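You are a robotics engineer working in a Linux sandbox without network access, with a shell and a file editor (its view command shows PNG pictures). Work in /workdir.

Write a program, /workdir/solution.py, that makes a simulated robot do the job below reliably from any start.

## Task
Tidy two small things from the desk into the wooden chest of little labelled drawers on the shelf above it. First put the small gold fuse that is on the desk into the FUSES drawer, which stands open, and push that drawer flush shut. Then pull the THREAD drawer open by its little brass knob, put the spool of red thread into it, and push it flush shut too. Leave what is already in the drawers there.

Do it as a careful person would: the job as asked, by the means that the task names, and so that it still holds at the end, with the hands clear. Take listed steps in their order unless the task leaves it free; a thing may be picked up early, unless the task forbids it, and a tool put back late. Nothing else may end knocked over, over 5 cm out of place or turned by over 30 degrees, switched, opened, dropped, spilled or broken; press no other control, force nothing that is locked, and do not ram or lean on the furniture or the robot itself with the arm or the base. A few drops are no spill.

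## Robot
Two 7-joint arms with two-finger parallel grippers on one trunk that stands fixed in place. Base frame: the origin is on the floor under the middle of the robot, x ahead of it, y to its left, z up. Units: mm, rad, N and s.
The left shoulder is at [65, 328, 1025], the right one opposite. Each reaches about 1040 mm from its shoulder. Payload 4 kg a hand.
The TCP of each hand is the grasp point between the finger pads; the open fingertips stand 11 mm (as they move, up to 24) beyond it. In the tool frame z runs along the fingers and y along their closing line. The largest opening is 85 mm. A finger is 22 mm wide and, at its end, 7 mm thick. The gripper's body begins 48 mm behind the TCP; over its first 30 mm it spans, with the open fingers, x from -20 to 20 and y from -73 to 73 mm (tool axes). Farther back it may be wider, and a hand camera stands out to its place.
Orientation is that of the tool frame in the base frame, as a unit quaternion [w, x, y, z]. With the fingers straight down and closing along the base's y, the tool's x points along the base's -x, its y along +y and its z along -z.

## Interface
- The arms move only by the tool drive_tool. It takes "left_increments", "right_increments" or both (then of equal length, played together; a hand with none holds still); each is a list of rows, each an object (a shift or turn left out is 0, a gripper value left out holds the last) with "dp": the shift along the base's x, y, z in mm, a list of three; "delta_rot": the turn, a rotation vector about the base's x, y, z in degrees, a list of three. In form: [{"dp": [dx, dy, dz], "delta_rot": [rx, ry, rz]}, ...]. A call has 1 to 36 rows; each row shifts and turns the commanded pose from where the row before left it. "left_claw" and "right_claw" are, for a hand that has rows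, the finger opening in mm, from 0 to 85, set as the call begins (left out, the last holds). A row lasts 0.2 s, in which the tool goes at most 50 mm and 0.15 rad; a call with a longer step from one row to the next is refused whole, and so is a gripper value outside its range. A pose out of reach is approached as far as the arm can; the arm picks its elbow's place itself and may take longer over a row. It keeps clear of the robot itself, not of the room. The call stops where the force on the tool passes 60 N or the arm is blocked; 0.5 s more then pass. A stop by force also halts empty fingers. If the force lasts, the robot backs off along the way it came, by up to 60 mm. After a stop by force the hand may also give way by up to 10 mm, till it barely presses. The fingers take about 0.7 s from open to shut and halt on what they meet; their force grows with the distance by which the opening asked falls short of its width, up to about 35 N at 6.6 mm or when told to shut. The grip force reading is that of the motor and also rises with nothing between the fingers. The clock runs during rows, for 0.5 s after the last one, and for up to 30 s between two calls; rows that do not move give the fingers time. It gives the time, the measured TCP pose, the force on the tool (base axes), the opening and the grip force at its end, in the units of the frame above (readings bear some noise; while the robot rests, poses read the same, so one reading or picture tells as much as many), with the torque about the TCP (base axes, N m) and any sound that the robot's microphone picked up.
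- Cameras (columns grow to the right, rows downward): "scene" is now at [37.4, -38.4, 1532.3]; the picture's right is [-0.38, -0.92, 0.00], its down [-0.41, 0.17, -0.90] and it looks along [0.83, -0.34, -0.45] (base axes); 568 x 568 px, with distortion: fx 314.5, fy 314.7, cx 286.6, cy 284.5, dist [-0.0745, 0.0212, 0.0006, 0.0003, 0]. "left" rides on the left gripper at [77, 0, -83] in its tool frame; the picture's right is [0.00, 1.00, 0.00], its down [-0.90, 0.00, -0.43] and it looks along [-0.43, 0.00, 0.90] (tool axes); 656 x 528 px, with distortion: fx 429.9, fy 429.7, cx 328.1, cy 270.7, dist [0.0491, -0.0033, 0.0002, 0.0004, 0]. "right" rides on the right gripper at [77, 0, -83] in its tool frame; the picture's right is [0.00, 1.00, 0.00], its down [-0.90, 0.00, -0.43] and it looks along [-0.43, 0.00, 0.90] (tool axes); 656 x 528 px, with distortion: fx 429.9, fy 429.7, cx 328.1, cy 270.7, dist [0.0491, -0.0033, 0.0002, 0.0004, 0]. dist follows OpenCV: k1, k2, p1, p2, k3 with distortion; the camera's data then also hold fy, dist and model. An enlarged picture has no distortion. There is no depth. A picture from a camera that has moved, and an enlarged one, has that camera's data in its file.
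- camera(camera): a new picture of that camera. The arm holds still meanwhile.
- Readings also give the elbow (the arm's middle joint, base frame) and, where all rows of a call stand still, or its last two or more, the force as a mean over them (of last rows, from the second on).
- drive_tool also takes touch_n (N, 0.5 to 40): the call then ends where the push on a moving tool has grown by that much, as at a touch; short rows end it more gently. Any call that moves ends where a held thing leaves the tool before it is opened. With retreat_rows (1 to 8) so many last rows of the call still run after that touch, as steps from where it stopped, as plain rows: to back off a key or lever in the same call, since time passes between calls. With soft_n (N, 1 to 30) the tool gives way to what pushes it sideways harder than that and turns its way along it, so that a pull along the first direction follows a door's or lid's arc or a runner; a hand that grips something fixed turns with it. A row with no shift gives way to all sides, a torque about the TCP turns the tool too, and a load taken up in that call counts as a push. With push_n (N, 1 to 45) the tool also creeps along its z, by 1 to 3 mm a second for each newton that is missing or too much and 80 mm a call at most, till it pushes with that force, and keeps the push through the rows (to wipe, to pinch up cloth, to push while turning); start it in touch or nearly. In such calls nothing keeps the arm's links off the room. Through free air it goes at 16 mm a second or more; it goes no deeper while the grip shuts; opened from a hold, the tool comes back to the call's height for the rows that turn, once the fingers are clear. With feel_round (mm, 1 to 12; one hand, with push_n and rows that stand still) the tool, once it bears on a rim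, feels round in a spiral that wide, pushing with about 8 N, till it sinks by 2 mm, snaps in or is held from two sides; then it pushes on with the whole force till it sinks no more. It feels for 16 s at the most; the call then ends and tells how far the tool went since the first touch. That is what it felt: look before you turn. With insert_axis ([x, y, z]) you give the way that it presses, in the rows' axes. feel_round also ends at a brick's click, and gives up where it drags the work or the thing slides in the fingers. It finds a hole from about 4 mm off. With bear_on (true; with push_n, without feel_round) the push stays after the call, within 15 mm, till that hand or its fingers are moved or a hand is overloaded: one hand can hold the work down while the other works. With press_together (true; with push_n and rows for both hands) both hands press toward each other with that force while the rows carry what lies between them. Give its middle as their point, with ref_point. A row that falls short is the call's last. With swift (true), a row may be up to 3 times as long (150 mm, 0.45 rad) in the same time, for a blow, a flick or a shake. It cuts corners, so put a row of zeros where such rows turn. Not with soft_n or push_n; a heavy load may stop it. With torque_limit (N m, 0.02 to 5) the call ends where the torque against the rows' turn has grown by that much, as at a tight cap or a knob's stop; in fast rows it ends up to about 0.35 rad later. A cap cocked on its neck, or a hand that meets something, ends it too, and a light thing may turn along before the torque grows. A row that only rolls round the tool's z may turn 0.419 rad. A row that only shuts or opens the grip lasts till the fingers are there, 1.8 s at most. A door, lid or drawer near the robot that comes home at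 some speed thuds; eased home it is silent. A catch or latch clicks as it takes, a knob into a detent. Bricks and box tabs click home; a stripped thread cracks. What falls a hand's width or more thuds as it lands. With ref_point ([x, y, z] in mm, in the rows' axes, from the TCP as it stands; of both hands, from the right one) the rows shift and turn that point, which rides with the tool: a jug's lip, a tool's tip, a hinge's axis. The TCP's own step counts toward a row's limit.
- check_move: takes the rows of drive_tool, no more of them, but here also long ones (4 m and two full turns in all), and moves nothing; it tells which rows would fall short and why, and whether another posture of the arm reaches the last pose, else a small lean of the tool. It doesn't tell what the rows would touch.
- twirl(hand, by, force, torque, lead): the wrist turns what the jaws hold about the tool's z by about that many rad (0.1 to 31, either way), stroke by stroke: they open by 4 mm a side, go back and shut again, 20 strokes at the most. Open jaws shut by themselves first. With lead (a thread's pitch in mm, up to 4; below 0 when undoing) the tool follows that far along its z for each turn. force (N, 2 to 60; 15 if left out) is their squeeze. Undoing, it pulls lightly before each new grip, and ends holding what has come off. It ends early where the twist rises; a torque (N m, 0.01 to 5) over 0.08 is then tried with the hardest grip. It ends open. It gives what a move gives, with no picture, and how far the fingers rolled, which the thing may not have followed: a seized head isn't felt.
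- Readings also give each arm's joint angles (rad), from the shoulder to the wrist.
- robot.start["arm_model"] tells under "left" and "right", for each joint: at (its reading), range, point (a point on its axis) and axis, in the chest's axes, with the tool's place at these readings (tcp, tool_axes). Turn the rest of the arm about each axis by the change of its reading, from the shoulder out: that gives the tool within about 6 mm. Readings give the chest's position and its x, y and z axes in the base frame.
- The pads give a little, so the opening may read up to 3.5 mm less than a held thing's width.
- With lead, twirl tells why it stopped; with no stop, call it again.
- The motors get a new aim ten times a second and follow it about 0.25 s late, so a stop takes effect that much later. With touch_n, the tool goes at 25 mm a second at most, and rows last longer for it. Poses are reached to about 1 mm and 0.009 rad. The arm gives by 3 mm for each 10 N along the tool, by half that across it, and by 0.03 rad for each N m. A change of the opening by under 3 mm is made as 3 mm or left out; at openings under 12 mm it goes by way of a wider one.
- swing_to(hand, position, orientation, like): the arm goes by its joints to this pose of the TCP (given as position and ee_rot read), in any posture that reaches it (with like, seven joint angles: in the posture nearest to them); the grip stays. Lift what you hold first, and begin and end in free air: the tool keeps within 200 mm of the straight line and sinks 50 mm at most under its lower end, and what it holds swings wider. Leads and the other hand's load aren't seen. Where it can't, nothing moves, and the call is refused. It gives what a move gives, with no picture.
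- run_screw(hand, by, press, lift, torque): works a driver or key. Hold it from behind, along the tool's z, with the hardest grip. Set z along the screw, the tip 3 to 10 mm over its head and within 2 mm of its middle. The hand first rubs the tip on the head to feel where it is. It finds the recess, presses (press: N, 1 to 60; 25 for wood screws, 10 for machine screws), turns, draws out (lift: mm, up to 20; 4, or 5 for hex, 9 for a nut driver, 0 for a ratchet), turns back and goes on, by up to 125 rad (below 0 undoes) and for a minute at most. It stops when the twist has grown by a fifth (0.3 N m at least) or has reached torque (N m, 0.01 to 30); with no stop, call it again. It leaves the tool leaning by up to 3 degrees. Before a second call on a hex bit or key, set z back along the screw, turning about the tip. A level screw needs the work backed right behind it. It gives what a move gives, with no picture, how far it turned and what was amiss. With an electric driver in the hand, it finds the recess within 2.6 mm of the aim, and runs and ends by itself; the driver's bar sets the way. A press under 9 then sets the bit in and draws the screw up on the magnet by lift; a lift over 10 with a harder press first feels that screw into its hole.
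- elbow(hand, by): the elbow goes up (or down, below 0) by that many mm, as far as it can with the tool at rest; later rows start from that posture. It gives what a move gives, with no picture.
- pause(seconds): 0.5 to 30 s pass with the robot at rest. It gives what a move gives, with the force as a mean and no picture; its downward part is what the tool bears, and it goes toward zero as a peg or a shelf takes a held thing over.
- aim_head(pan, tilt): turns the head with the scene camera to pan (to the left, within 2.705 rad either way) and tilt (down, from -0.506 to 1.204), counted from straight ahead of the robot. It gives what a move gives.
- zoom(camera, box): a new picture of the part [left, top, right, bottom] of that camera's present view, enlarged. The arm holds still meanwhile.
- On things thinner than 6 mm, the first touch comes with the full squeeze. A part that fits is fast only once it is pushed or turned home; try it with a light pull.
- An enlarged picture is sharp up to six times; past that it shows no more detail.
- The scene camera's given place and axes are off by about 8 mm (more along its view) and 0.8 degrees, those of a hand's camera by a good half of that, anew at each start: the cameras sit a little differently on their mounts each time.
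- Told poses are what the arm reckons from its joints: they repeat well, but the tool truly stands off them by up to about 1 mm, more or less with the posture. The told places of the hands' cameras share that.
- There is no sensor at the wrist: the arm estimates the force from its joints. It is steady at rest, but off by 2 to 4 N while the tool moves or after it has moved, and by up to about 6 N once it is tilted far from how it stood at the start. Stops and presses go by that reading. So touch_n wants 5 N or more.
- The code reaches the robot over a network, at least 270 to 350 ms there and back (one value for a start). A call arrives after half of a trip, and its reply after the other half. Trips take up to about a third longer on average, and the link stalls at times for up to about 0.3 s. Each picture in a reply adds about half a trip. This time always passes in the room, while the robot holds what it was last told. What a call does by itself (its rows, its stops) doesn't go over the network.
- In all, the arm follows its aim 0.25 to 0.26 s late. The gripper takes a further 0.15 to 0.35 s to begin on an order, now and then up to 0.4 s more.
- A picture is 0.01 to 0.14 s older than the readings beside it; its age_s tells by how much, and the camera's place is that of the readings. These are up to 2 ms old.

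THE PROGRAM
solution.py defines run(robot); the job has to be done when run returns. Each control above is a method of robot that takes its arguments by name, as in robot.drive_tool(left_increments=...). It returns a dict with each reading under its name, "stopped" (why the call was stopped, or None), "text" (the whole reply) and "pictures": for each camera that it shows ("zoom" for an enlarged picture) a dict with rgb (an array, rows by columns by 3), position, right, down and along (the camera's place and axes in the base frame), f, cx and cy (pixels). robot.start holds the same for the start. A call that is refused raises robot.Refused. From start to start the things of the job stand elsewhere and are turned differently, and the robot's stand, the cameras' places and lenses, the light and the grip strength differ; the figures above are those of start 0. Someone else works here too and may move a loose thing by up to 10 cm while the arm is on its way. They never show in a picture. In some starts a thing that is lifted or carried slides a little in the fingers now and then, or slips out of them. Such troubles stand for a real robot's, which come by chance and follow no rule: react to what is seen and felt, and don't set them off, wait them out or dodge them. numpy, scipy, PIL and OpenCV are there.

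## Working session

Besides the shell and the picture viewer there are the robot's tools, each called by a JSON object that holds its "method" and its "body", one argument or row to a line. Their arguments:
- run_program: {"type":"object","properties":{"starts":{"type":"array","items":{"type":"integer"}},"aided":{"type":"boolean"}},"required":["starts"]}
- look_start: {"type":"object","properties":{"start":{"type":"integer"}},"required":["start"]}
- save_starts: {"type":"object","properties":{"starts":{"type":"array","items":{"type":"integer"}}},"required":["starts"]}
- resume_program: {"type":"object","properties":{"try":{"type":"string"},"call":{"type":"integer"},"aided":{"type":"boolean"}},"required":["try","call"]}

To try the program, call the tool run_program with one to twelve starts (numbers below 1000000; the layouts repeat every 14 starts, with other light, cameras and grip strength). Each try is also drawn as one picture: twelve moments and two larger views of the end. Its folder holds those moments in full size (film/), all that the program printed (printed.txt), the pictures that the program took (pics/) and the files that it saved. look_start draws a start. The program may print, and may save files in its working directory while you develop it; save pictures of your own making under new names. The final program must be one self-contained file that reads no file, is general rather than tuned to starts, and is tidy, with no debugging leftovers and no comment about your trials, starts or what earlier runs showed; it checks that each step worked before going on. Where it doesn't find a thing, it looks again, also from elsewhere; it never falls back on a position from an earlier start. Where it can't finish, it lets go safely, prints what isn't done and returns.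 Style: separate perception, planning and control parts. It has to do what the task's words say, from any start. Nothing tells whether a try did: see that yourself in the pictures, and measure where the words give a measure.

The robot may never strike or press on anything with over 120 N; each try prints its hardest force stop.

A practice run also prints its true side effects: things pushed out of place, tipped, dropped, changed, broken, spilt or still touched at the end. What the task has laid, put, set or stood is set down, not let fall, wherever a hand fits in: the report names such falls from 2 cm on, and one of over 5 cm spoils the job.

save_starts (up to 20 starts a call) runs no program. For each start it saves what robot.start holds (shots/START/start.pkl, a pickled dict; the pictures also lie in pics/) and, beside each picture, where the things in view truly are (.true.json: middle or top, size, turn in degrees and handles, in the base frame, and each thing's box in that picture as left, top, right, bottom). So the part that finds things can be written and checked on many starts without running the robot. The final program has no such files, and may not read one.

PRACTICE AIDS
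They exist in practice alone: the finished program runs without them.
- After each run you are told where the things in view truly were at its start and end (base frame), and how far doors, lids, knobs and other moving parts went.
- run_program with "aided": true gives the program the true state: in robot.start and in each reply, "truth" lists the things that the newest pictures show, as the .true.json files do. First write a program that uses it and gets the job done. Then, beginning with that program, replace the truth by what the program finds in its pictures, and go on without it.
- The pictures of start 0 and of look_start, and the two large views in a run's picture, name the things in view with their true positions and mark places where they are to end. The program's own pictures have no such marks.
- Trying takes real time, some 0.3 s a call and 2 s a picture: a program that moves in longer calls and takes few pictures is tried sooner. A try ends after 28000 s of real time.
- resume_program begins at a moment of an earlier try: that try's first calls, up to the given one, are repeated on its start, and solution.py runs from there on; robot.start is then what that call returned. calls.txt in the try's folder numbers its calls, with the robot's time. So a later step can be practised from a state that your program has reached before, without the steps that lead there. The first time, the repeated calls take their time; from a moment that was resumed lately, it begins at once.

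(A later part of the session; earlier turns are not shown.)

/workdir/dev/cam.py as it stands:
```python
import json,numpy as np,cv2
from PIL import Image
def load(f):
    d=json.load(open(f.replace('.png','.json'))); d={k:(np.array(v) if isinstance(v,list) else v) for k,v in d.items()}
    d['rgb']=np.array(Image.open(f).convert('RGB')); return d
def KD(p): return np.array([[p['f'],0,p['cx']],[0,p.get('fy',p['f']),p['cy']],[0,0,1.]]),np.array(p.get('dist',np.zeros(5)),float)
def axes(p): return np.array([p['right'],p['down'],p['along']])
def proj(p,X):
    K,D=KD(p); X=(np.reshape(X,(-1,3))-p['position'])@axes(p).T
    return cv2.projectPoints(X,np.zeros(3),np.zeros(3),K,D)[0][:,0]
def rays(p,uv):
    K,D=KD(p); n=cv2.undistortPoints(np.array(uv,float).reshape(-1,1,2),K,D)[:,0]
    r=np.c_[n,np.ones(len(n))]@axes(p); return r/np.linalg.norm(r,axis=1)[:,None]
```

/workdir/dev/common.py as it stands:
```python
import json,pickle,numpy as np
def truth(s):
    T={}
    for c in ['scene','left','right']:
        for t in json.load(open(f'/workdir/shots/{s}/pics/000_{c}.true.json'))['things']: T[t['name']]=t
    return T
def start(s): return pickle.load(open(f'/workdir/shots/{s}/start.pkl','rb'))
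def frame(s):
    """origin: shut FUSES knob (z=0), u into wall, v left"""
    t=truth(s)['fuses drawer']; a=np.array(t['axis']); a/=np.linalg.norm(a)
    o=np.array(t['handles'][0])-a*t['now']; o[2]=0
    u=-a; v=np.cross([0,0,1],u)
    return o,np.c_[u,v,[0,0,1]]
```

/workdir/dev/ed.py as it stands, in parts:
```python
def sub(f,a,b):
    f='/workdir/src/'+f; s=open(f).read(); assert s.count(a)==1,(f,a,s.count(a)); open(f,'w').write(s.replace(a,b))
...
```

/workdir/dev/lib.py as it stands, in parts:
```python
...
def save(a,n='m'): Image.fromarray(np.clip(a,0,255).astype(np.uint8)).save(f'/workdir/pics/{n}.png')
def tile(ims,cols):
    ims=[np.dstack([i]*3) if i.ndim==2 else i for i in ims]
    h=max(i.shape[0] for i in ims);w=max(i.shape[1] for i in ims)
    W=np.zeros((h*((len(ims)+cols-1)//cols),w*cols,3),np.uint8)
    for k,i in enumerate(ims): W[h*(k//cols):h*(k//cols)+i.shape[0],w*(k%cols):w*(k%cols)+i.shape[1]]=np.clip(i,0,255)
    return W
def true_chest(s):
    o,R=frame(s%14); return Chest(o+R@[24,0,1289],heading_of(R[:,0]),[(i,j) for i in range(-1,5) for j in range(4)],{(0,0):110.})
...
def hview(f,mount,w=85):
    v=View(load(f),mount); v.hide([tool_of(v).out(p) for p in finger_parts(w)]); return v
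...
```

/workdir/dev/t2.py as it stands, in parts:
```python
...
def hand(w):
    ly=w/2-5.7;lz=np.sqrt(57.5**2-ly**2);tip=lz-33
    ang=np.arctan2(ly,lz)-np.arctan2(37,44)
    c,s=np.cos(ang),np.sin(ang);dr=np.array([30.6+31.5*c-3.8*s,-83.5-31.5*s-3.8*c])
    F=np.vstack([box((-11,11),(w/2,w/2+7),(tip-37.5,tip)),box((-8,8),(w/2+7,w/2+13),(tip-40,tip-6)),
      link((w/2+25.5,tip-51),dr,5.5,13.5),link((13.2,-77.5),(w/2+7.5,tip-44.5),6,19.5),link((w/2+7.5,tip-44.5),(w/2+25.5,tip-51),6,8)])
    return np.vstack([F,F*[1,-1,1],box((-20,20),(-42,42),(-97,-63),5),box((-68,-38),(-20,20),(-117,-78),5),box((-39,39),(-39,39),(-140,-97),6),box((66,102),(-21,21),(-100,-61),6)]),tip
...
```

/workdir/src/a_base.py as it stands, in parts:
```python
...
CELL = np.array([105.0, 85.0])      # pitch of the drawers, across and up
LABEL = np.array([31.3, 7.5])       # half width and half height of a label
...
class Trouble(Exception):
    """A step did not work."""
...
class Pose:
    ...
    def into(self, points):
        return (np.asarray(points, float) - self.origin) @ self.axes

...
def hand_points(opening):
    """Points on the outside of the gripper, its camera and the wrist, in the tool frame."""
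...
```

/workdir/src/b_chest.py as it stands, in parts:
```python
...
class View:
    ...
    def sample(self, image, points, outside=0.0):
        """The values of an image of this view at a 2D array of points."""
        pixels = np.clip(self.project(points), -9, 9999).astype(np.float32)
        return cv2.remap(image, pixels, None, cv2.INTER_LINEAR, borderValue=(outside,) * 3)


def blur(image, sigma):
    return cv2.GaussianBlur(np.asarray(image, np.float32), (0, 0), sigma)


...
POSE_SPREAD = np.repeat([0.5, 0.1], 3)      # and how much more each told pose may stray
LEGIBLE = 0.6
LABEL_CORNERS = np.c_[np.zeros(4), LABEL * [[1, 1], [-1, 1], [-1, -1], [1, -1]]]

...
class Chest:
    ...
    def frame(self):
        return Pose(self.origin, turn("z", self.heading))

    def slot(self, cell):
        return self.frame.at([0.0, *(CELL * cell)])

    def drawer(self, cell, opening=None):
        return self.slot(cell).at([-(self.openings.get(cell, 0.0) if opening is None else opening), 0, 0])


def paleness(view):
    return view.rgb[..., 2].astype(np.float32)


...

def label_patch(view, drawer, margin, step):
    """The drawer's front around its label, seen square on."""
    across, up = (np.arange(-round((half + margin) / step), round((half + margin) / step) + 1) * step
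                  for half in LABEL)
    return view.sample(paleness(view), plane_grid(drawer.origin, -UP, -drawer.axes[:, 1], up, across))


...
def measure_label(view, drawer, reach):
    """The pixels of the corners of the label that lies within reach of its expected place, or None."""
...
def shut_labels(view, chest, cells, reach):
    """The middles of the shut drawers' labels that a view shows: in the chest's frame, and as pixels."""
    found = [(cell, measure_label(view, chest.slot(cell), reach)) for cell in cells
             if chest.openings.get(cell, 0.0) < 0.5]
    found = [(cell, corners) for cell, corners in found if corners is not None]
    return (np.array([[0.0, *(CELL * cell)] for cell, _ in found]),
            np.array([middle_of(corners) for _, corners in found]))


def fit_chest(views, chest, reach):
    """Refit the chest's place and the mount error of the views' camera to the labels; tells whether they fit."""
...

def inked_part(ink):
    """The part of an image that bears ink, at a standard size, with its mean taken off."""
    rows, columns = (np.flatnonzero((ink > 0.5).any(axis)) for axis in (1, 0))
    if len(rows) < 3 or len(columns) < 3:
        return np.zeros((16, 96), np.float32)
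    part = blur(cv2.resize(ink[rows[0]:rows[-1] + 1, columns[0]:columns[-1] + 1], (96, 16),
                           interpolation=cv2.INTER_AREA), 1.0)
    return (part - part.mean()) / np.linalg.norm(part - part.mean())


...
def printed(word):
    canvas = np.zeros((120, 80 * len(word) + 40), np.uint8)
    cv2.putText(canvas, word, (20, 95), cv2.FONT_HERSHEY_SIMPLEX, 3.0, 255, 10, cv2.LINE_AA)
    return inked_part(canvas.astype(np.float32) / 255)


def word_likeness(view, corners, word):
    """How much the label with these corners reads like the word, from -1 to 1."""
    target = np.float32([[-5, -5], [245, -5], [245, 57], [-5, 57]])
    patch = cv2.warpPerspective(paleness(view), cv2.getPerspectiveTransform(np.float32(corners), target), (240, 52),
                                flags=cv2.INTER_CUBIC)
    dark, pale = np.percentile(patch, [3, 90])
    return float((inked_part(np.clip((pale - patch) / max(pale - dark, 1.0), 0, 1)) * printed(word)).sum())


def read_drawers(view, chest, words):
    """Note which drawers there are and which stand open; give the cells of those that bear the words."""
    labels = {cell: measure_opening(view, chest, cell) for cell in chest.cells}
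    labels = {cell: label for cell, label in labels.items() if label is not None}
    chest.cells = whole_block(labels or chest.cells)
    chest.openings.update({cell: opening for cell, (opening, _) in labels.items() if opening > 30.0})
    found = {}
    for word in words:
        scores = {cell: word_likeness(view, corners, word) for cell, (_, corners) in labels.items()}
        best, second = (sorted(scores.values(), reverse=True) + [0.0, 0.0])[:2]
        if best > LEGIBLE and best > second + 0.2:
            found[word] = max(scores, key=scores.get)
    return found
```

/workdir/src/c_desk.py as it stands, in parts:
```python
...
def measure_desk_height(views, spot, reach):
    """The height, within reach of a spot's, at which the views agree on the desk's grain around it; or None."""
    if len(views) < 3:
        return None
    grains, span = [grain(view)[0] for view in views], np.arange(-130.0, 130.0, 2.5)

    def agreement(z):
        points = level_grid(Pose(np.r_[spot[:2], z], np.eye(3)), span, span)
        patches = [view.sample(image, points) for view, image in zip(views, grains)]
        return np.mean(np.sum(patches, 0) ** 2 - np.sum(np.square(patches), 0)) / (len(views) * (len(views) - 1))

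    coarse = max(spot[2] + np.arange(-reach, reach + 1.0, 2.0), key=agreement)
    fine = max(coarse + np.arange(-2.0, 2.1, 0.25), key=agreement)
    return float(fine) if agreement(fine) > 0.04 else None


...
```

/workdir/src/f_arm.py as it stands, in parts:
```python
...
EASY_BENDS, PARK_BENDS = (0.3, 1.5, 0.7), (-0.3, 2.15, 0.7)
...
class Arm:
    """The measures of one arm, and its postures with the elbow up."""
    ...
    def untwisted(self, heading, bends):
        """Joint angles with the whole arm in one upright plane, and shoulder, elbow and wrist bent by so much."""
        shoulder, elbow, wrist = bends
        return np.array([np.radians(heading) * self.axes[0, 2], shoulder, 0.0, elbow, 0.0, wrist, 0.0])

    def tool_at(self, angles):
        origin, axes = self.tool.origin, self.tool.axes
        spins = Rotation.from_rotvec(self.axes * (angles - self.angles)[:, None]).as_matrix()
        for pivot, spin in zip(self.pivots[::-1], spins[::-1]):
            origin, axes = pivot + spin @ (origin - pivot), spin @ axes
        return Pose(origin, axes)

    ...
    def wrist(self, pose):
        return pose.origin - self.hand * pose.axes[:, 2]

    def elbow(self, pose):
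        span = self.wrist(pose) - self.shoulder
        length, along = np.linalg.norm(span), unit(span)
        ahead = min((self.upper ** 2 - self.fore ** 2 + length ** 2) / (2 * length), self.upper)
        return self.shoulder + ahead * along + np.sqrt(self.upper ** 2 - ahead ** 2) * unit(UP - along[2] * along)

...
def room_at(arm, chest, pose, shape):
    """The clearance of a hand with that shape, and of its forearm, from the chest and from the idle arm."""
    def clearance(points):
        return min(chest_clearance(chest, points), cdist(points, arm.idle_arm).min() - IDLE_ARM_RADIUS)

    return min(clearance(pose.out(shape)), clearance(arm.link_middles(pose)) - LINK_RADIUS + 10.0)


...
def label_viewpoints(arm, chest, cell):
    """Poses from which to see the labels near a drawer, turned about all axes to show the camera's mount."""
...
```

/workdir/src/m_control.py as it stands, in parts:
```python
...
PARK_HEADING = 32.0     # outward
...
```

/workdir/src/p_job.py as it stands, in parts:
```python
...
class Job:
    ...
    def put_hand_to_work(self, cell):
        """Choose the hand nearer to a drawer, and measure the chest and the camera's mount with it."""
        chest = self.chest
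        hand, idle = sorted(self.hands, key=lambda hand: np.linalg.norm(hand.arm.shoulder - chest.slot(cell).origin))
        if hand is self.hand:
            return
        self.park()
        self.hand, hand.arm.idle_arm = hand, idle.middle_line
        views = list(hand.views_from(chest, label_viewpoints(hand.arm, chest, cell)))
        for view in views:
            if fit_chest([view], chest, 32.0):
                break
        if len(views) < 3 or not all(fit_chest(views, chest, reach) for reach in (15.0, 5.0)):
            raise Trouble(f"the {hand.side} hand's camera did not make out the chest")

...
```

```bash
cd /workdir && cat dev/ed.py && python3 - <<'EOF'
import sys; sys.path.insert(0,'dev'); from ed import *
sub('b_chest.py','''def inked_part(ink):
    """The part of an image that bears ink, at a standard size, with its mean taken off."""
    rows, columns = (np.flatnonzero((ink > 0.5).any(axis)) for axis in (1, 0))
    if len(rows) < 3 or len(columns) < 3:
        return np.zeros((16, 96), np.float32)
    part = blur(cv2.resize(ink[rows[0]:rows[-1] + 1, columns[0]:columns[-1] + 1], (96, 16),
                           interpolation=cv2.INTER_AREA), 1.0)
    return (part - part.mean()) / np.linalg.norm(part - part.mean())
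''','''def inked_part(ink):
    """The part of an image that bears ink, at a standard size."""
    rows, columns = (np.flatnonzero((ink > 0.5).any(axis)) for axis in (1, 0))
    if len(rows) < 3 or len(columns) < 3:
        return np.zeros((16, 96), np.float32)
    return cv2.resize(ink[rows[0]:rows[-1] + 1, columns[0]:columns[-1] + 1], (96, 16), interpolation=cv2.INTER_AREA)
''')
sub('b_chest.py','''3.0, 255, 10, cv2.LINE_AA)
    return inked_part(canvas.astype(np.float32) / 255)
''','''3.0, 255, 14, cv2.LINE_AA)
    return blur(inked_part(canvas.astype(np.float32) / 255), 1.5)
''')
sub('b_chest.py','''reads like the word, from -1 to 1."""''','''reads like the word, from -1 to 1; each quarter may be a little off."""''')
sub('b_chest.py','''    return float((inked_part(np.clip((pale - patch) / max(pale - dark, 1.0), 0, 1)) * printed(word)).sum())
''','''    ink = blur(inked_part(np.clip((pale - patch) / max(pale - dark, 1.0), 0, 1)), 1.0)
    ink = np.pad(ink, ((1, 1), (2, 2)), mode="edge")
    return float(np.mean([cv2.matchTemplate(ink[:, left:left + 28], printed(word)[:, left:left + 24],
                                            cv2.TM_CCOEFF_NORMED).max() for left in range(0, 96, 24)]))
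''')
sub('b_chest.py','LEGIBLE = 0.6\n','LEGIBLE = 0.63\n')
sub('b_chest.py','best > second + 0.2','best > second + 0.15')
EOF
cd dev; cat > t30.py <<'EOF'
from lib import *
import time
for d in sorted(glob.glob('/workdir/runs/032_start*')):
    s=int(d.split('start')[1]); T=true_chest(s); m=np.zeros(6)
    V=[hview(f,m) for f in sorted(glob.glob(d+'/pics/*_[lr]*.png')) if '/000_' not in f]
    ok=[fit_chest(V,T,r) for r in (15.,5.)]
    out={}
    for v in V:
        for cell in T.cells:
            c=measure_label(v,T.drawer(cell),6.)
            if c is None: continue
            for w,k in (('THREAD',(-1,0)),('FUSES',(0,0))): out.setdefault((w[0],k==cell),[]).append(word_likeness(v,c,w))
    print(s,len(V),ok,{k:(len(x),round(min(x) if k[1] else max(x),2)) for k,x in sorted(out.items())})
EOF
python3 t30.py; python3 t28.py | awk '{printf "%s:%s ",$1,$3}'
```

```text
def sub(f,a,b):
    f='/workdir/src/'+f; s=open(f).read(); assert s.count(a)==1,(f,a,s.count(a)); open(f,'w').write(s.replace(a,b))
def cut(f,a,b,new):
    f='/workdir/src/'+f; s=open(f).read(); i=s.index(a); j=s.index(b,i) if b else len(s); open(f,'w').write(s[:i]+new+s[j:])
100 9 [True, True] {('F', False): (86, 0.47), ('F', True): (5, 0.83), ('T', False): (86, 0.49), ('T', True): (5, 0.84)}
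101 9 [True, True] {('F', False): (73, 0.43), ('F', True): (2, 0.91), ('T', False): (71, 0.47), ('T', True): (4, 0.87)}
102 9 [True, True] {('F', False): (76, 0.49), ('F', True): (6, 0.63), ('T', False): (76, 0.51), ('T', True): (6, 0.64)}
103 8 [True, True] {('F', False): (79, 0.5), ('F', True): (5, 0.87), ('T', False): (80, 0.48), ('T', True): (4, 0.88)}
104 9 [True, True] {('F', False): (88, 0.5), ('F', True): (4, 0.89), ('T', False): (88, 0.49), ('T', True): (4, 0.88)}
105 9 [True, True] {('F', False): (88, 0.45), ('F', True): (6, 0.78), ('T', False): (90, 0.49), ('T', True): (4, 0.87)}
106 8 [True, True] {('F', False): (65, 0.52), ('F', True): (4, 0.84), ('T', False): (63, 0.51), ('T', True): (6, 0.85)}
107 8 [True, True] {('F', False): (63, 0.52), ('F', True): (3, 0.53), ('T', False): (61, 0.51), ('T', True): (5, 0.81)}
110 9 [True, True] {('F', False): (79, 0.42), ('F', True): (7, 0.82), ('T', False): (81, 0.49), ('T', True): (5, 0.86)}
111 9 [True, True] {('F', False): (86, 0.5), ('F', True): (5, 0.9), ('T', False): (87, 0.5), ('T', True): (4, 0.87)}
122 8 [True, True] {('F', False): (78, 0.52), ('F', True): (4, 0.81), ('T', False): (79, 0.49), ('T', True): (3, 0.89)}
137 7 [True, True] {('F', False): (46, 0.42), ('F', True): (1, 0.91), ('T', False): (45, 0.27), ('T', True): (2, 0.85)}
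100:0.88 101:0.88 102:0.9 103:0.91 104:0.89 105:0.87 106:0.88 107:0.88 107:0.88 110:0.89 111:0.89 122:0.83 122:0.81 122:0.88 137:0.88 
```

```bash
cd /workdir/dev; cat > t31.py <<'EOF'
from lib import *
ims=[]
for s in (102,107,105):
    d=f'/workdir/runs/032_start{s}'; T=true_chest(s); m=np.zeros(6)
    V=[hview(f,m) for f in sorted(glob.glob(d+'/pics/*_[lr]*.png')) if '/000_' not in f]
    ok=[fit_chest(V,T,r) for r in (15.,5.)]
    for n,v in enumerate(V):
        for w,k in (('THREAD',(-1,0)),('FUSES',(0,0))):
            corners=measure_label(v,T.drawer(k),6.)
            if corners is None: continue
            sc=word_likeness(v,corners,w)
            if sc>0.8: continue
            target = np.float32([[-5, -5], [245, -5], [245, 57], [-5, 57]])
            patch = cv2.warpPerspective(paleness(v), cv2.getPerspectiveTransform(np.float32(corners), target), (240, 52),flags=cv2.INTER_CUBIC)
            dark, pale = np.percentile(patch, [3, 90]); ink=np.clip((pale - patch) / max(pale - dark, 1.0), 0, 1)
            print(s,n,w,round(sc,2)); ims.append(np.vstack([patch,(ink>0.5)*255.]))
save(tile(ims,4))
EOF
python3 t31.py
```

```text
102 2 THREAD 0.64
102 3 FUSES 0.63
107 3 FUSES 0.53
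105 2 FUSES 0.78
```

View /workdir/pics/m.png

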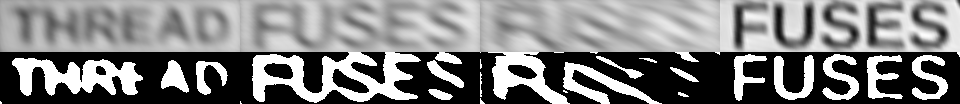

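```bash
cd /workdir && python3 - <<'EOF'
import sys; sys.path.insert(0,'dev'); from ed import *
sub('b_chest.py','''def label_patch(view, drawer, margin, step):''','''def align_chest(views, chest):
    """Shift a roughly known chest to where its labels stand out most from the wood, in all the views."""
    shifts = np.array(list(product(np.arange(-CHEST_DOUBT, CHEST_DOUBT + 1.0, 6.0), repeat=3)))
    labels = np.array([[0.0, *(CELL * cell)] for cell in chest.cells if chest.is_shut(cell)])
    probes = np.c_[np.zeros(6), LABEL * [[0.7, 0.0], [-0.7, 0.0], [0.0, 2.5], [0.0, -2.5], [1.4, 0.0], [-1.4, 0.0]]]
    scores = np.zeros(len(shifts))
    for view in views:
        pale = blur(np.log(paleness(view) + 10.0), view.focal[0] / 100.0)
        seen = [view.sample(pale, chest.frame.out(shifts[:, None] + labels + probe), np.nan) for probe in probes]
        scores += np.nansum(np.clip(np.min(seen[:2], axis=0) - np.max(seen[2:], axis=0), 0.0, 0.7), axis=1)
    chest.origin = chest.frame.out(shifts[scores.argmax()])


def label_patch(view, drawer, margin, step):''')
sub('b_chest.py','''    def drawer(self, cell, opening=None):''','''    def is_shut(self, cell):
        return self.openings.get(cell, 0.0) < 0.5

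    def drawer(self, cell, opening=None):''')
sub('b_chest.py','''for cell in cells
             if chest.openings.get(cell, 0.0) < 0.5]''','''for cell in cells if chest.is_shut(cell)]''')
sub('b_chest.py','LEGIBLE = 0.63\n','CHEST_DOUBT = 60.0      # by which the chest may stand off the place where the head saw it\nLEGIBLE = 0.63\n')
sub('p_job.py','''        for view in views:
            if fit_chest([view], chest, 32.0):
                break
        if len(views) < 3 or not all(fit_chest(views, chest, reach) for reach in (15.0, 5.0)):
''','''        if len(views) < 3:
            raise Trouble(f"the {hand.side} hand does not reach before the chest")
        align_chest(views, chest)
        if not all(fit_chest(views, chest, reach) for reach in (20.0, 5.0)):
''')
EOF
cd dev; cat > t32.py <<'EOF'
from lib import *
import time
rng=np.random.default_rng(0)
for d in sorted(glob.glob('/workdir/runs/032_start*')):
    s=int(d.split('start')[1]); T=true_chest(s); m=np.zeros(6)
    V=[hview(f,m) for f in sorted(glob.glob(d+'/pics/*_[lr]*.png')) if '/000_' not in f]
    if s!=137: V=V[:-1]
    out=[]
    for k in range(3):
        c=true_chest(s); c.origin=c.frame.out(rng.uniform(-55,55,3)); c.heading+=rng.uniform(-2.5,2.5); m[:]=0
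        W=V if k<2 else [V[i] for i in rng.choice(len(V),3,replace=False)]
        t=time.process_time(); align_chest(W,c); t=time.process_time()-t; e=np.abs(T.frame.into(c.origin)).max()
        ok=all(fit_chest(W,c,r) for r in (20.,5.)); out.append(f'{e:.0f} {ok} {np.abs(T.frame.into(c.origin)).max():.1f}')
    print(s,len(V),out,round(t,1))
EOF
python3 t32.py
```

```text
100 8 ['86 True 85.5', '6 True 0.7', '7 True 1.1'] 0.5
101 8 ['6 True 1.5', '106 True 105.6', '5 True 1.3'] 0.4
102 8 ['6 True 1.4', '3 True 1.5', '8 True 2.3'] 0.4
103 7 ['7 True 0.6', '5 True 0.6', '5 True 0.4'] 0.5
104 8 ['4 True 0.5', '4 True 0.5', '5 True 0.8'] 0.4
105 8 ['7 True 2.5', '6 True 2.4', '5 True 2.5'] 0.4
106 7 ['10 True 1.6', '109 True 104.8', '7 True 1.1'] 0.4
107 7 ['4 True 1.7', '81 True 84.5', '15 True 3.5'] 0.4
110 8 ['106 True 106.0', '7 True 1.0', '2 True 1.3'] 0.4
111 8 ['4 True 1.4', '4 True 1.4', '4 True 1.2'] 0.4
122 7 ['3 True 0.4', '10 True 0.4', '10 True 0.2'] 0.4
137 7 ['7 True 0.9', '6 True 0.9', '6 True 0.7'] 0.4
```

```bash
cd /workdir && python3 - <<'EOF'
import sys; sys.path.insert(0,'dev'); from ed import *
sub('b_chest.py','''        scores += np.nansum(np.clip(np.min(seen[:2], axis=0) - np.max(seen[2:], axis=0), 0.0, 0.7), axis=1)
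''','''        contrast = np.min(seen[:2], axis=0) - np.max(seen[2:], axis=0)
        scores += np.nansum(np.clip(contrast / 0.2 - 1.0, -1.0, 1.0), axis=1) / len(views)
''')
sub('b_chest.py','''    scores = np.zeros(len(shifts))
''','''    scores = -np.sum((shifts / CHEST_DOUBT) ** 2, axis=1)
''')
sub('b_chest.py','CHEST_DOUBT + 1.0, 6.0','CHEST_DOUBT + 1.0, 5.0')
EOF
cd dev; sed -i 's/range(3):/range(6):/; s/k<2/k<4/' t32.py; python3 t32.py
```

```text
100 8 ['9 True 0.6', '5 True 0.7', '7 True 0.7', '5 True 0.6', '2 True 1.0', '7 True 0.6'] 0.5
101 8 ['9 True 1.5', '6 True 1.5', '2 True 1.5', '5 True 1.5', '7 True 1.1', '7 True 1.6'] 0.6
102 8 ['5 True 1.5', '8 True 1.5', '5 True 1.5', '6 True 1.5', '5 True 0.7', '11 True 2.1'] 0.6
103 7 ['6 True 0.6', '105 True 104.5', '5 True 0.6', '5 True 0.6', '2 True 0.7', '6 True 0.8'] 0.6
104 8 ['6 True 0.5', '4 True 0.5', '6 True 0.5', '8 True 0.5', '3 True 0.6', '6 True 0.5'] 0.7
105 8 ['5 True 2.5', '7 True 2.4', '6 True 2.4', '3 True 2.5', '6 True 2.6', '7 True 2.1'] 0.6
106 7 ['8 True 1.6', '5 True 1.6', '4 True 1.5', '5 True 1.5', '8 True 1.5', '10 True 0.5'] 0.6
107 7 ['6 True 1.7', '7 True 1.6', '7 True 1.7', '7 True 1.6', '7 True 3.2', '3 True 1.7'] 0.7
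110 8 ['6 True 1.0', '8 True 1.0', '5 True 1.0', '5 True 1.0', '2 True 0.6', '7 True 1.6'] 0.6
111 8 ['2 True 1.5', '4 True 1.4', '6 True 1.4', '5 True 1.4', '3 True 1.9', '5 True 1.3'] 0.6
122 7 ['2 True 0.4', '7 True 0.2', '5 True 0.4', '5 True 0.4', '7 True 0.7', '5 True 0.2'] 0.6
137 7 ['9 True 0.9', '6 True 0.9', '6 True 0.9', '8 True 0.9', '9 True 1.5', '12 True 0.6'] 0.7
```

```bash
cd /workdir && python3 - <<'EOF'
import sys; sys.path.insert(0,'dev'); from ed import *
sub('b_chest.py','CHEST_DOUBT = 60.0','CHEST_DOUBT = 50.0')
EOF
cd dev; sed -i 's/uniform(-55,55,3)/uniform(-45,45,3)/' t32.py; python3 t32.py | tr -d "'" | sed 's/True/T/g'; cat > t33.py <<'EOF'
from lib import *
for s in range(14):
    st=common.start(s); T=true_chest(s); arms=[Arm(st,k) for k in ('left','right')]
    for cell in ((0,0),(-1,0)):
        if cell==(-1,0): T.openings={}
        arm,idle=sorted(arms,key=lambda a:np.linalg.norm(a.shoulder-T.slot(cell).origin))
        if cell==(-1,0) and arm is last: continue
        last=arm
        p=idle.tool_at(idle.untwisted(PARK_HEADING*np.sign(idle.shoulder[1]),PARK_BENDS)); w=idle.wrist(p)
        arm.idle_arm=np.vstack([np.linspace(p.origin,w,7),np.linspace(w,idle.elbow(p),7)])
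        print(s,cell,[round(room_at(arm,T,p,hand_points(85))) for p in label_viewpoints(arm,T,cell)])
EOF
python3 t33.py
```

```text
100 8 [7 T 0.6, 5 T 0.6, 8 T 0.7, 7 T 0.6, 3 T 1.0, 5 T 0.6] 0.4
101 8 [8 T 1.5, 5 T 1.5, 5 T 1.5, 6 T 1.5, 4 T 1.2, 10 T 1.7] 0.3
102 8 [6 T 1.5, 3 T 1.5, 8 T 1.5, 5 T 1.6, 6 T 0.8, 11 T 2.1] 0.4
103 7 [8 T 0.6, 5 T 0.6, 5 T 0.6, 4 T 0.5, 3 T 0.8, 3 T 0.6] 0.3
104 8 [5 T 0.5, 6 T 0.5, 6 T 0.5, 4 T 0.5, 4 T 0.6, 5 T 0.5] 0.4
105 8 [3 T 2.5, 4 T 2.5, 6 T 2.4, 4 T 2.5, 9 T 2.6, 10 T 2.1] 0.3
106 7 [5 T 1.6, 3 T 1.5, 4 T 1.6, 6 T 1.5, 7 T 1.6, 8 T 0.5] 0.3
107 7 [4 T 1.7, 9 T 1.6, 8 T 1.7, 3 T 1.7, 12 T 3.3, 5 T 1.7] 0.4
110 8 [6 T 1.1, 9 T 1.0, 3 T 1.1, 7 T 1.0, 4 T 0.6, 9 T 1.6] 0.4
111 8 [2 T 1.4, 4 T 1.4, 6 T 1.5, 4 T 1.5, 3 T 1.9, 4 T 1.4] 0.4
122 7 [5 T 0.3, 9 T 0.3, 6 T 0.4, 10 T 0.3, 5 T 0.8, 7 T 0.2] 0.4
137 7 [10 T 0.9, 8 T 0.9, 8 T 0.9, 7 T 0.9, 8 T 1.7, 11 T 0.6] 0.4
0 (0, 0) [50, 50, 50, 50, 50]
1 (0, 0) [50, 50, 50, 50, 50, 50, 50, 50]
2 (0, 0) [50, 50, 50, 50, 50, 50, 50, 50]
3 (0, 0) [50, 50, 50, 50, 50, 50, 50, 50]
4 (0, 0) [50, 50, 50, 50, 50, 50, 50, 50]
5 (0, 0) [50, 50, 50, 50, 50, 40, 50]
6 (0, 0) [50, 50, 50, 50, 50, 50, 50, 50]
7 (0, 0) [50, 50, 50, 50, 50, 50, 50, 50]
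8 (0, 0) [50, 50, 50, 50, 50, 50, 50]
8 (-1, 0) [50, 50, 50, 50, 50, 50]
9 (0, 0) [50, 50, 50, 50, 50, 50, 50]
9 (-1, 0) [50, 50, 50, 50, 50, 50]
10 (0, 0) [50, 50, 50, 50, 50, 50, 50]
11 (0, 0) [50, 50, 50, 50, 50, 50, 50]
12 (0, 0) [50, 50, 50, 50, 50, 50, 50, 50]
13 (0, 0) [50, 50, 50, 50, 50, 50, 50, 50]
```

```bash
cd /workdir && cat src/[a-z]_*.py > solution.py && python3 dev/lint.py solution.py; awk 'length>120' src/*.py; cp solution.py dev/clean_v3.txt; rm -rf /tmp/src_v3; cp -r src /tmp/src_v3; wc -l solution.py; cat src/c_desk.py src/c_things.py
```

```text
unused def run
1928 solution.py
# ======================================================================================
# Perception: the desk and what is in the way on it
# ======================================================================================

USUAL_DESK_Z, DESK_Z_RANGE = 750.0, 70.0
DESK_DEPTH = 500.0      # the most that the desk reaches out before the chest
CLUTTER_HEIGHT = 170.0


def grain(view):
    """The fine pattern of a picture, scaled to a like contrast everywhere, and its contrast."""
    shade = np.log(view.rgb.mean(-1) + 8.0)
    fine = blur(shade, 1.1) - blur(shade, 3.5)
    return fine / np.sqrt(blur(fine ** 2, 5.0) + 0.003 ** 2), np.sqrt(blur(fine ** 2, 3.0))


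def level_grid(frame, xs, ys):
    return plane_grid(frame.origin, frame.axes[:, 0], frame.axes[:, 1], xs, ys)


def measure_desk_height(views, spot, reach):
    """The height, within reach of a spot's, at which the views agree on the desk's grain around it; or None."""
    if len(views) < 3:
        return None
    grains, span = [grain(view)[0] for view in views], np.arange(-130.0, 130.0, 2.5)

    def agreement(z):
        points = level_grid(Pose(np.r_[spot[:2], z], np.eye(3)), span, span)
        patches = [view.sample(image, points) for view, image in zip(views, grains)]
        return np.mean(np.sum(patches, 0) ** 2 - np.sum(np.square(patches), 0)) / (len(views) * (len(views) - 1))

    coarse = max(spot[2] + np.arange(-reach, reach + 1.0, 2.0), key=agreement)
    fine = max(coarse + np.arange(-2.0, 2.1, 0.25), key=agreement)
    return float(fine) if agreement(fine) > 0.04 else None


def bare_ground(views, points):
    """For each view, which of the desk's points it shows, and which of them it shows bare."""
    patches, energies = ([view.sample(image, points) for view, image in zip(views, images)]
                         for images in zip(*map(grain, views)))
    shown = [ndimage.binary_erosion(view.sample(view.clear, points) > 0.99, iterations=2) for view in views]
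    bare = [np.zeros(points.shape[:2], bool) for _ in views]
    for i, j in combinations(range(len(views)), 2):
        (dx, dy), _ = cv2.phaseCorrelate(patches[i] * shown[j], patches[j] * shown[i])
        other = ndimage.shift(patches[j], np.clip([-dy, -dx], -2.0, 2.0), order=1)
        match = blur(patches[i] * other, 3.0) / np.sqrt(blur(patches[i] ** 2, 3.0) * blur(other ** 2, 3.0) + 0.01)
        agreed = (match > 0.62) & shown[i] & shown[j]
        for k in (i, j) if agreed.any() else ():
            agreed &= energies[k] < 2.6 * np.median(energies[k][agreed])
        islands = ndimage.label(ndimage.binary_opening(agreed, iterations=3))[0]
        agreed = ndimage.binary_dilation((islands > 0) & (np.bincount(islands.ravel())[islands] > 500), iterations=2)
        bare[i] |= agreed
        bare[j] |= agreed
    return shown, bare


class DeskMap:
    """What stands on the desk round a thing. Space is free where a view shows the desk's grain through it."""

    STEP, VOXEL = 1.5, 3.0
    DEPTH_WEIGHTS = (1.0, 1.0, 0.4)     # the tops of things are carved less closely than their sides
    XS, YS = np.arange(-300.0, 180.0, STEP), np.arange(-270.0, 270.0, STEP)

    def __init__(self, views, frame, thing_points):
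        """The frame lies on the desk under the thing, with x toward the wall."""
        self.frame = frame
        shown, bare = bare_ground(views, level_grid(frame, self.XS, self.YS))
        eyes = [frame.into(view.pose().origin) for view in views]
        self.open_ground = np.any(bare, 0)
        self.stands_free = 0.0
        for eye, mask in zip(eyes, bare):
            shadow = np.zeros(mask.shape, np.uint8)
            cells = self.cells_behind(eye, frame.into(thing_points))
            cv2.fillConvexPoly(shadow, cv2.convexHull(cells[:, ::-1].astype(np.int32)), 1)
            distance = self.STEP * ndimage.distance_transform_edt(shadow == 0)
            free = mask[(distance > 9.0) & (distance < 18.0)].mean()
            self.stands_free = max(self.stands_free, free)
            mask |= distance < (8.0 if free > 0.55 else 0.0)
        on_desk = (np.arange(len(self.XS)) > np.argmax(self.open_ground.sum(1) > 25) + 8)[:, None]
        self.heights = self.carve(eyes, bare, [mask & on_desk for mask in shown])
        own = np.zeros(self.heights.shape, bool)
        own[tuple(np.round(self.index(thing_points)[:, :2]).astype(int).T)] = True
        self.heights[ndimage.distance_transform_edt(~ndimage.binary_fill_holes(own), self.VOXEL) < 10.0] = 0.0
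        solid = np.arange(0.0, CLUTTER_HEIGHT + 30.0, self.VOXEL) < self.heights[..., None]
        solid[0, 0, 0] = True
        self.distances = self.VOXEL * (ndimage.distance_transform_edt(~solid)
                                       - ndimage.distance_transform_edt(solid, self.DEPTH_WEIGHTS))

    def cells_behind(self, eye, points):
        """The cells of the desk that an eye sees through these points."""
        ground = eye[:2] + (points[:, :2] - eye[:2]) * eye[2] / (eye[2] - points[:, 2:])
        cells = np.round((ground - [self.XS[0], self.YS[0]]) / self.STEP).astype(int)
        return np.clip(cells, 0, [len(self.XS) - 1, len(self.YS) - 1])

    def carve(self, eyes, bare, shown):
        """The heights of what rises from the desk and is seen by the views, but seen through by none."""
        heights, corner = np.arange(0.0, CLUTTER_HEIGHT, self.VOXEL), np.array([self.XS[0], self.YS[0]])
        size = np.array([len(self.YS), len(self.XS)]) * self.STEP // self.VOXEL

        def behind(eye, mask, height):
            scale = eye[2] / (eye[2] - height)
            shift = (1.0 - scale) * (eye[:2] - corner) / self.STEP
            return cv2.warpAffine(np.uint8(mask), np.c_[np.eye(2) * scale * self.VOXEL / self.STEP, shift[::-1]],
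                                  size.astype(int), flags=cv2.INTER_NEAREST | cv2.WARP_INVERSE_MAP)

        def count(masks):
            return np.dstack([sum(behind(eye, mask, height) for eye, mask in zip(eyes, masks)) for height in heights])

        free, seen = count(bare), count([ndimage.binary_erosion(mask, iterations=4) for mask in shown])
        bodies = ndimage.label(ndimage.binary_opening((seen >= 2) & (free == 0), np.ones((2, 2, 1))))[0]
        solid = (bodies > 0) & np.isin(bodies, bodies[..., 0])
        return (solid * (heights + self.VOXEL)).max(2)

    def index(self, points):
        return (self.frame.into(points) - [self.XS[0], self.YS[0], 0.0]) / self.VOXEL

    def gaps(self, points):
        """The distance of each point from the other things on the desk; below 0 inside them."""
        index = np.maximum(self.index(points), [-np.inf, -np.inf, 0.0])
        return ndimage.map_coordinates(self.distances, index.T, order=1, cval=50.0)

    def roomiest_spot(self):
        """The place on the desk nearby that has the most bare ground about it."""
        room = ndimage.distance_transform_edt(np.pad(self.open_ground, 1), sampling=self.STEP)[1:-1, 1:-1]
        merit = np.minimum(room, 70.0) - 0.05 * np.hypot(*np.meshgrid(self.XS + 150.0, self.YS, indexing="ij"))
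        i, j = np.unravel_index(merit.argmax(), merit.shape)
        return self.frame.out([self.XS[i], self.YS[j], 0.0])


# ======================================================================================
# Perception: the fuse and the spool
# ======================================================================================

CROP_REACH, CROP_SIZE = 46.0, 72        # mm round a thing, and pixels across them
GLARE = 240
SURE_LIKENESS, GOOD_PROMISE, FAIR_PROMISE = 0.55, 0.55, 0.2
THING_AREA = 200.0


def tints(view):
    """Hue and strength of each pixel's colour as a complex number, against the greyish ground around it."""
    red, green, blue = np.moveaxis(np.log(blur(view.rgb, 0.7) + 6.0), -1, 0)
    tint = 2.0 * (red - green) + 1j * (green - blue)
    usable = (view.clear > 0) & (green > np.log(40.0)) & (red < np.log(245.0))
    greyish = tint[usable & (np.abs(tint - (0.25 + 0.12j)) < 0.5)]
    tint -= np.median(greyish.real) + 1j * np.median(greyish.imag) if len(greyish) > 500 else 0.25 + 0.12j
    ground = np.zeros_like(tint)
    for reach in (0.25, 0.18):
        weight = np.float32(usable & (np.abs(tint - ground) < reach))
        ground = (blur(weight * tint.real, 22.0) + 1j * blur(weight * tint.imag, 22.0)) / (blur(weight, 22.0) + 0.01)
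    return tint - ground


def colour_share(tint, colour):
    """How surely each pixel has the colour, from 0 to 1."""
    off_hue = wrap(np.degrees(np.angle(tint)) - colour.hue) / colour.spread
    strength = np.abs(tint) / colour.strength
    return np.float32(np.clip(np.minimum(strength - 0.5, colour.excess - strength), 0.0, 1.0) / (1.0 + off_hue ** 6))


class Crop:
    """The part of a view round one place, as evidence for the colours of a kind of thing."""

    def __init__(self, view, tint, kind, place):
        self.view, self.kind, self.eye, self.rims = view, kind, view.pose().origin, kind.rims()
        self.middle = view.project(place)
        self.step = 2 * CROP_REACH / CROP_SIZE * view.focal[0] / max(view.pose().into(place)[2], 30.0)
        span = (np.arange(CROP_SIZE) - (CROP_SIZE - 1) / 2) * self.step
        grid = (np.dstack(np.meshgrid(span, span)) + self.middle).astype(np.float32)
        real, imag, self.clear = (cv2.remap(np.float32(image), grid, None, cv2.INTER_LINEAR)
                                  for image in (tint.real, tint.imag, view.clear * (view.rgb[..., 2] < GLARE)))
        self.shares = np.array([colour_share(real + 1j * imag, colour) for colour in kind.colours])
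        self.tinted = np.clip(np.hypot(real, imag) / 0.3 - 0.7, 0.0, 1.0)
        self.evidence = (2.0 * self.shares - 1.0) * self.clear

    def draw(self, pose):
        """For each colour, how much of each pixel a thing at that pose covers with it."""
        fine = 3
        pixels = ((self.view.project(pose.out(self.rims)) - self.middle) / self.step + CROP_SIZE / 2) * fine - 0.5
        height, parts, colours = pose.into(self.eye)[2], self.kind.parts, self.kind.colours
        canvas = np.zeros((CROP_SIZE * fine, CROP_SIZE * fine), np.uint8)
        for k in sorted(range(len(parts)), key=lambda k: -max(parts[k][2] - height, height - parts[k][3])):
            hull = cv2.convexHull(np.round(np.clip(pixels[k], -999, 999) * 16).astype(np.int32))
            cv2.fillConvexPoly(canvas, hull, 1 + colours.index(parts[k][0]), shift=4)
        return np.array([cv2.resize(np.float32(canvas == 1 + k), (CROP_SIZE, CROP_SIZE), interpolation=cv2.INTER_AREA)
                         for k in range(len(colours))])

    def support(self, pose):
        return float((self.draw(pose) * self.evidence).sum())

    def tally(self, pose):
        """Pixels covered, of these visible, and of these as expected: by colour, and last for the grey ground."""
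        drawn = self.draw(pose)
        whole = np.uint8(drawn.sum(0) > 0.5)
        halo = cv2.dilate(whole, np.ones((13, 13), np.uint8)) - cv2.dilate(whole, np.ones((3, 3), np.uint8))
        covered = np.array([*drawn, halo])
        visible = covered * self.clear
        return np.array([covered, visible, visible * [*self.shares, 1.0 - self.tinted]]).sum((2, 3))


@dataclass
class Sighting:
    """A thing's pose (its middle, with z along its axis), and how well the pictures bear it out."""
    pose: Pose
    likeness: float     # of what is seen of it, from 0 to 1
    promise: float      # the likeness, lessened where it lies, is partly hidden or shows little of its own colour


def is_lying(pose):
    return abs(pose.axes[2, 2]) < 0.5


def best_fit(crops, pose_of, steps, penalty=lambda x: 0.0):
    """The pose, among those that pose_of makes from a few numbers, that the crops support most."""
    def cost(x):
        return penalty(x) - sum(crop.support(pose_of(x)) for crop in crops)

    simplex = np.vstack([np.zeros(len(steps)), np.diag(steps)])
    fit = minimize(cost, simplex[0], method="Nelder-Mead",
                   options={"initial_simplex": simplex, "xatol": 0.15, "fatol": 1.0, "maxfev": 60 * len(steps)})
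    pose = pose_of(fit.x)
    covered, visible, found = sum(crop.tally(pose) for crop in crops)
    shares, area = (found + 10.0) / (visible + 10.0), max(visible[:-1].sum(), 120.0 * len(crops))
    likeness = found[:-1].sum() / area * min(1.0, 0.5 + shares[:-1].min()) * min(1.0, 0.1 + shares[-1])
    telling = found[crops[0].kind.colours.index(crops[0].kind.own_colour)] / area
    promise = likeness * visible.sum() / (covered.sum() + 1.0) * min(1.0, 0.5 + 3.0 * telling)
    return Sighting(pose, likeness, promise * (0.7 if is_lying(pose) else 1.0))


def resting_poses(kind, place):
    """The ways in which a thing may rest on a place of the desk: on either end, or lying."""
    ends = [np.eye(3)] if kind.reversible else [np.eye(3), turn("x", 180.0)]
    sides = [turn("z", heading) @ turn("y", 90.0 + kind.slant)
             for heading in np.arange(0.0, 180.0 if kind.reversible else 360.0, 45.0)]
    return [Pose(place - (kind.points() @ axes[2]).min() * UP, axes) for axes in ends + sides]


def fit_resting(views, tint_maps, kind, starts):
    """Slide a thing, and turn it if it lies, from these poses till it fits the views best."""
    crops = [Crop(view, tint, kind, starts[0].origin) for view, tint in zip(views, tint_maps)]
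    shifts = np.vstack([np.zeros(3), 7.0 * ring(6), 14.0 * ring(10)])

    def support(pose):
        return sum(crop.support(pose) for crop in crops)

    def refine(start):
        return best_fit(crops, lambda x: Pose(start.origin + [*x[:2], 0.0], turn("z", 4.0 * x[2:].sum()) @ start.axes),
                        [3.0] * (3 if is_lying(start) else 2))

    starts = [max((start.shifted(shift) for shift in shifts), key=support) for start in starts]
    return max(map(refine, sorted(starts, key=support)[-3:]), key=lambda sighting: support(sighting.pose))


def find_things(view, kind, desk_z, spot, reach):
    """Sightings, best first, of what looks like a thing of that kind resting on the desk within reach of a spot."""
    tint, sightings = tints(view), []
    for colour in kind.colours:
        mask = cv2.morphologyEx(np.uint8(colour_share(tint, colour) * view.clear > 0.5), cv2.MORPH_OPEN,
                                np.ones((3, 3), np.uint8))
        _, _, stats, middles = cv2.connectedComponentsWithStats(mask)
        places = view.on_level(middles, desk_z + kind.half_height)
        depths = view.pose().into(places)[:, 2]
        sizes = stats[:, cv2.CC_STAT_AREA] * (depths / view.focal[0]) ** 2 / (4 * kind.radius * kind.half_height)
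        likely = [k for k in range(1, len(sizes)) if 0.08 < sizes[k] < 2.0 and np.linalg.norm(places[k] - spot) < reach]
        for k in sorted(likely, key=lambda k: abs(np.log(sizes[k] / 0.5)))[:8]:
            sightings.append(fit_resting([view], [tint], kind, resting_poses(kind, np.r_[places[k, :2], desk_z])))
    return sorted(sightings, key=lambda sighting: -sighting.promise)


def locate_near(views, kind, spot, reach):
    """The pose of a thing within reach of a spot on the desk, if all the views together bear it out; or None."""
    places = [spot]
    for view in views[::2]:
        for sighting in find_things(view, kind, spot[2], spot, reach)[:2]:
            if all(np.linalg.norm((sighting.pose.origin - place)[:2]) > 12.0 for place in places):
                places.append(np.r_[sighting.pose.origin[:2], spot[2]])
    tint_maps = [tints(view) for view in views]
    best = max((fit_resting(views, tint_maps, kind, resting_poses(kind, place)) for place in places),
               key=lambda sighting: sighting.likeness)
    return best.pose if best.likeness > SURE_LIKENESS else None


def standing_spools(view, drawer):
    """Places (x, y in the drawer's frame) of the spools that stand in an open drawer, by their pale tops."""
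    step, radius, top = 1.0, SPOOL.radius, FLOOR_Z + 2 * SPOOL.half_height
    inner = DRAWER_HALF_WIDTH - DRAWER_WALL
    xs, ys = np.arange(-10.0, 130.0, step), np.arange(-inner - 8.0, inner + 8.5, step)
    shade = view.sample(np.log(blur(view.rgb[..., 0], 1.0) + 10.0), level_grid(drawer.at([0, 0, top]), xs, ys))
    round_ = ring(36)[:, :2]
    middles = np.dstack(np.meshgrid(xs, ys, indexing="ij")).reshape(-1, 2)
    middles = middles[(middles[:, 0] > DRAWER_WALL + radius - 2) & (middles[:, 0] < 112.0)
                      & (np.abs(middles[:, 1]) < inner - radius + 2)]

    def circles(r):
        return ndimage.map_coordinates(shade, ((middles[:, None] + r * round_ - [xs[0], ys[0]]) / step).T, order=1)

    steps = np.clip((circles(radius - 2.0) - circles(radius + 2.0)) / 0.25, -1.0, 1.0).mean(0)
    found = []
    for k in np.argsort(-steps):
        if steps[k] < 0.72:
            break
        if all(np.linalg.norm(middles[k] - other) > 1.7 * radius for other in found):
            near = (np.linalg.norm(middles - middles[k], axis=1) < 4.0) & (steps > steps[k] - 0.05)
            found.append(middles[near].mean(0))
    return found


def changed_area(before, after, drawer, opening):
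    """How much (square mm) of what two views show through a drawer's mouth has changed; 0 unless from one place."""
    if before.told.distance(after.told)[0] > 6.0:
        return 0
    inner = DRAWER_HALF_WIDTH - DRAWER_WALL - 3.0
    mouth = level_grid(drawer.at([0, 0, RIM_Z]), np.arange(DRAWER_WALL + 3.0, opening - 3.0), np.arange(-inner, inner))
    old, new = (view.sample(np.log(blur(view.rgb, 1.5) + 15.0), mouth) for view in (before, after))
    kernel = np.ones((5, 5), np.uint8)
    new -= np.median(new - old, axis=(0, 1))
    change = np.maximum(new - cv2.dilate(old, kernel), cv2.erode(old, kernel) - new).max(-1)
    return int(ndimage.binary_opening(change > 0.15).sum())
```

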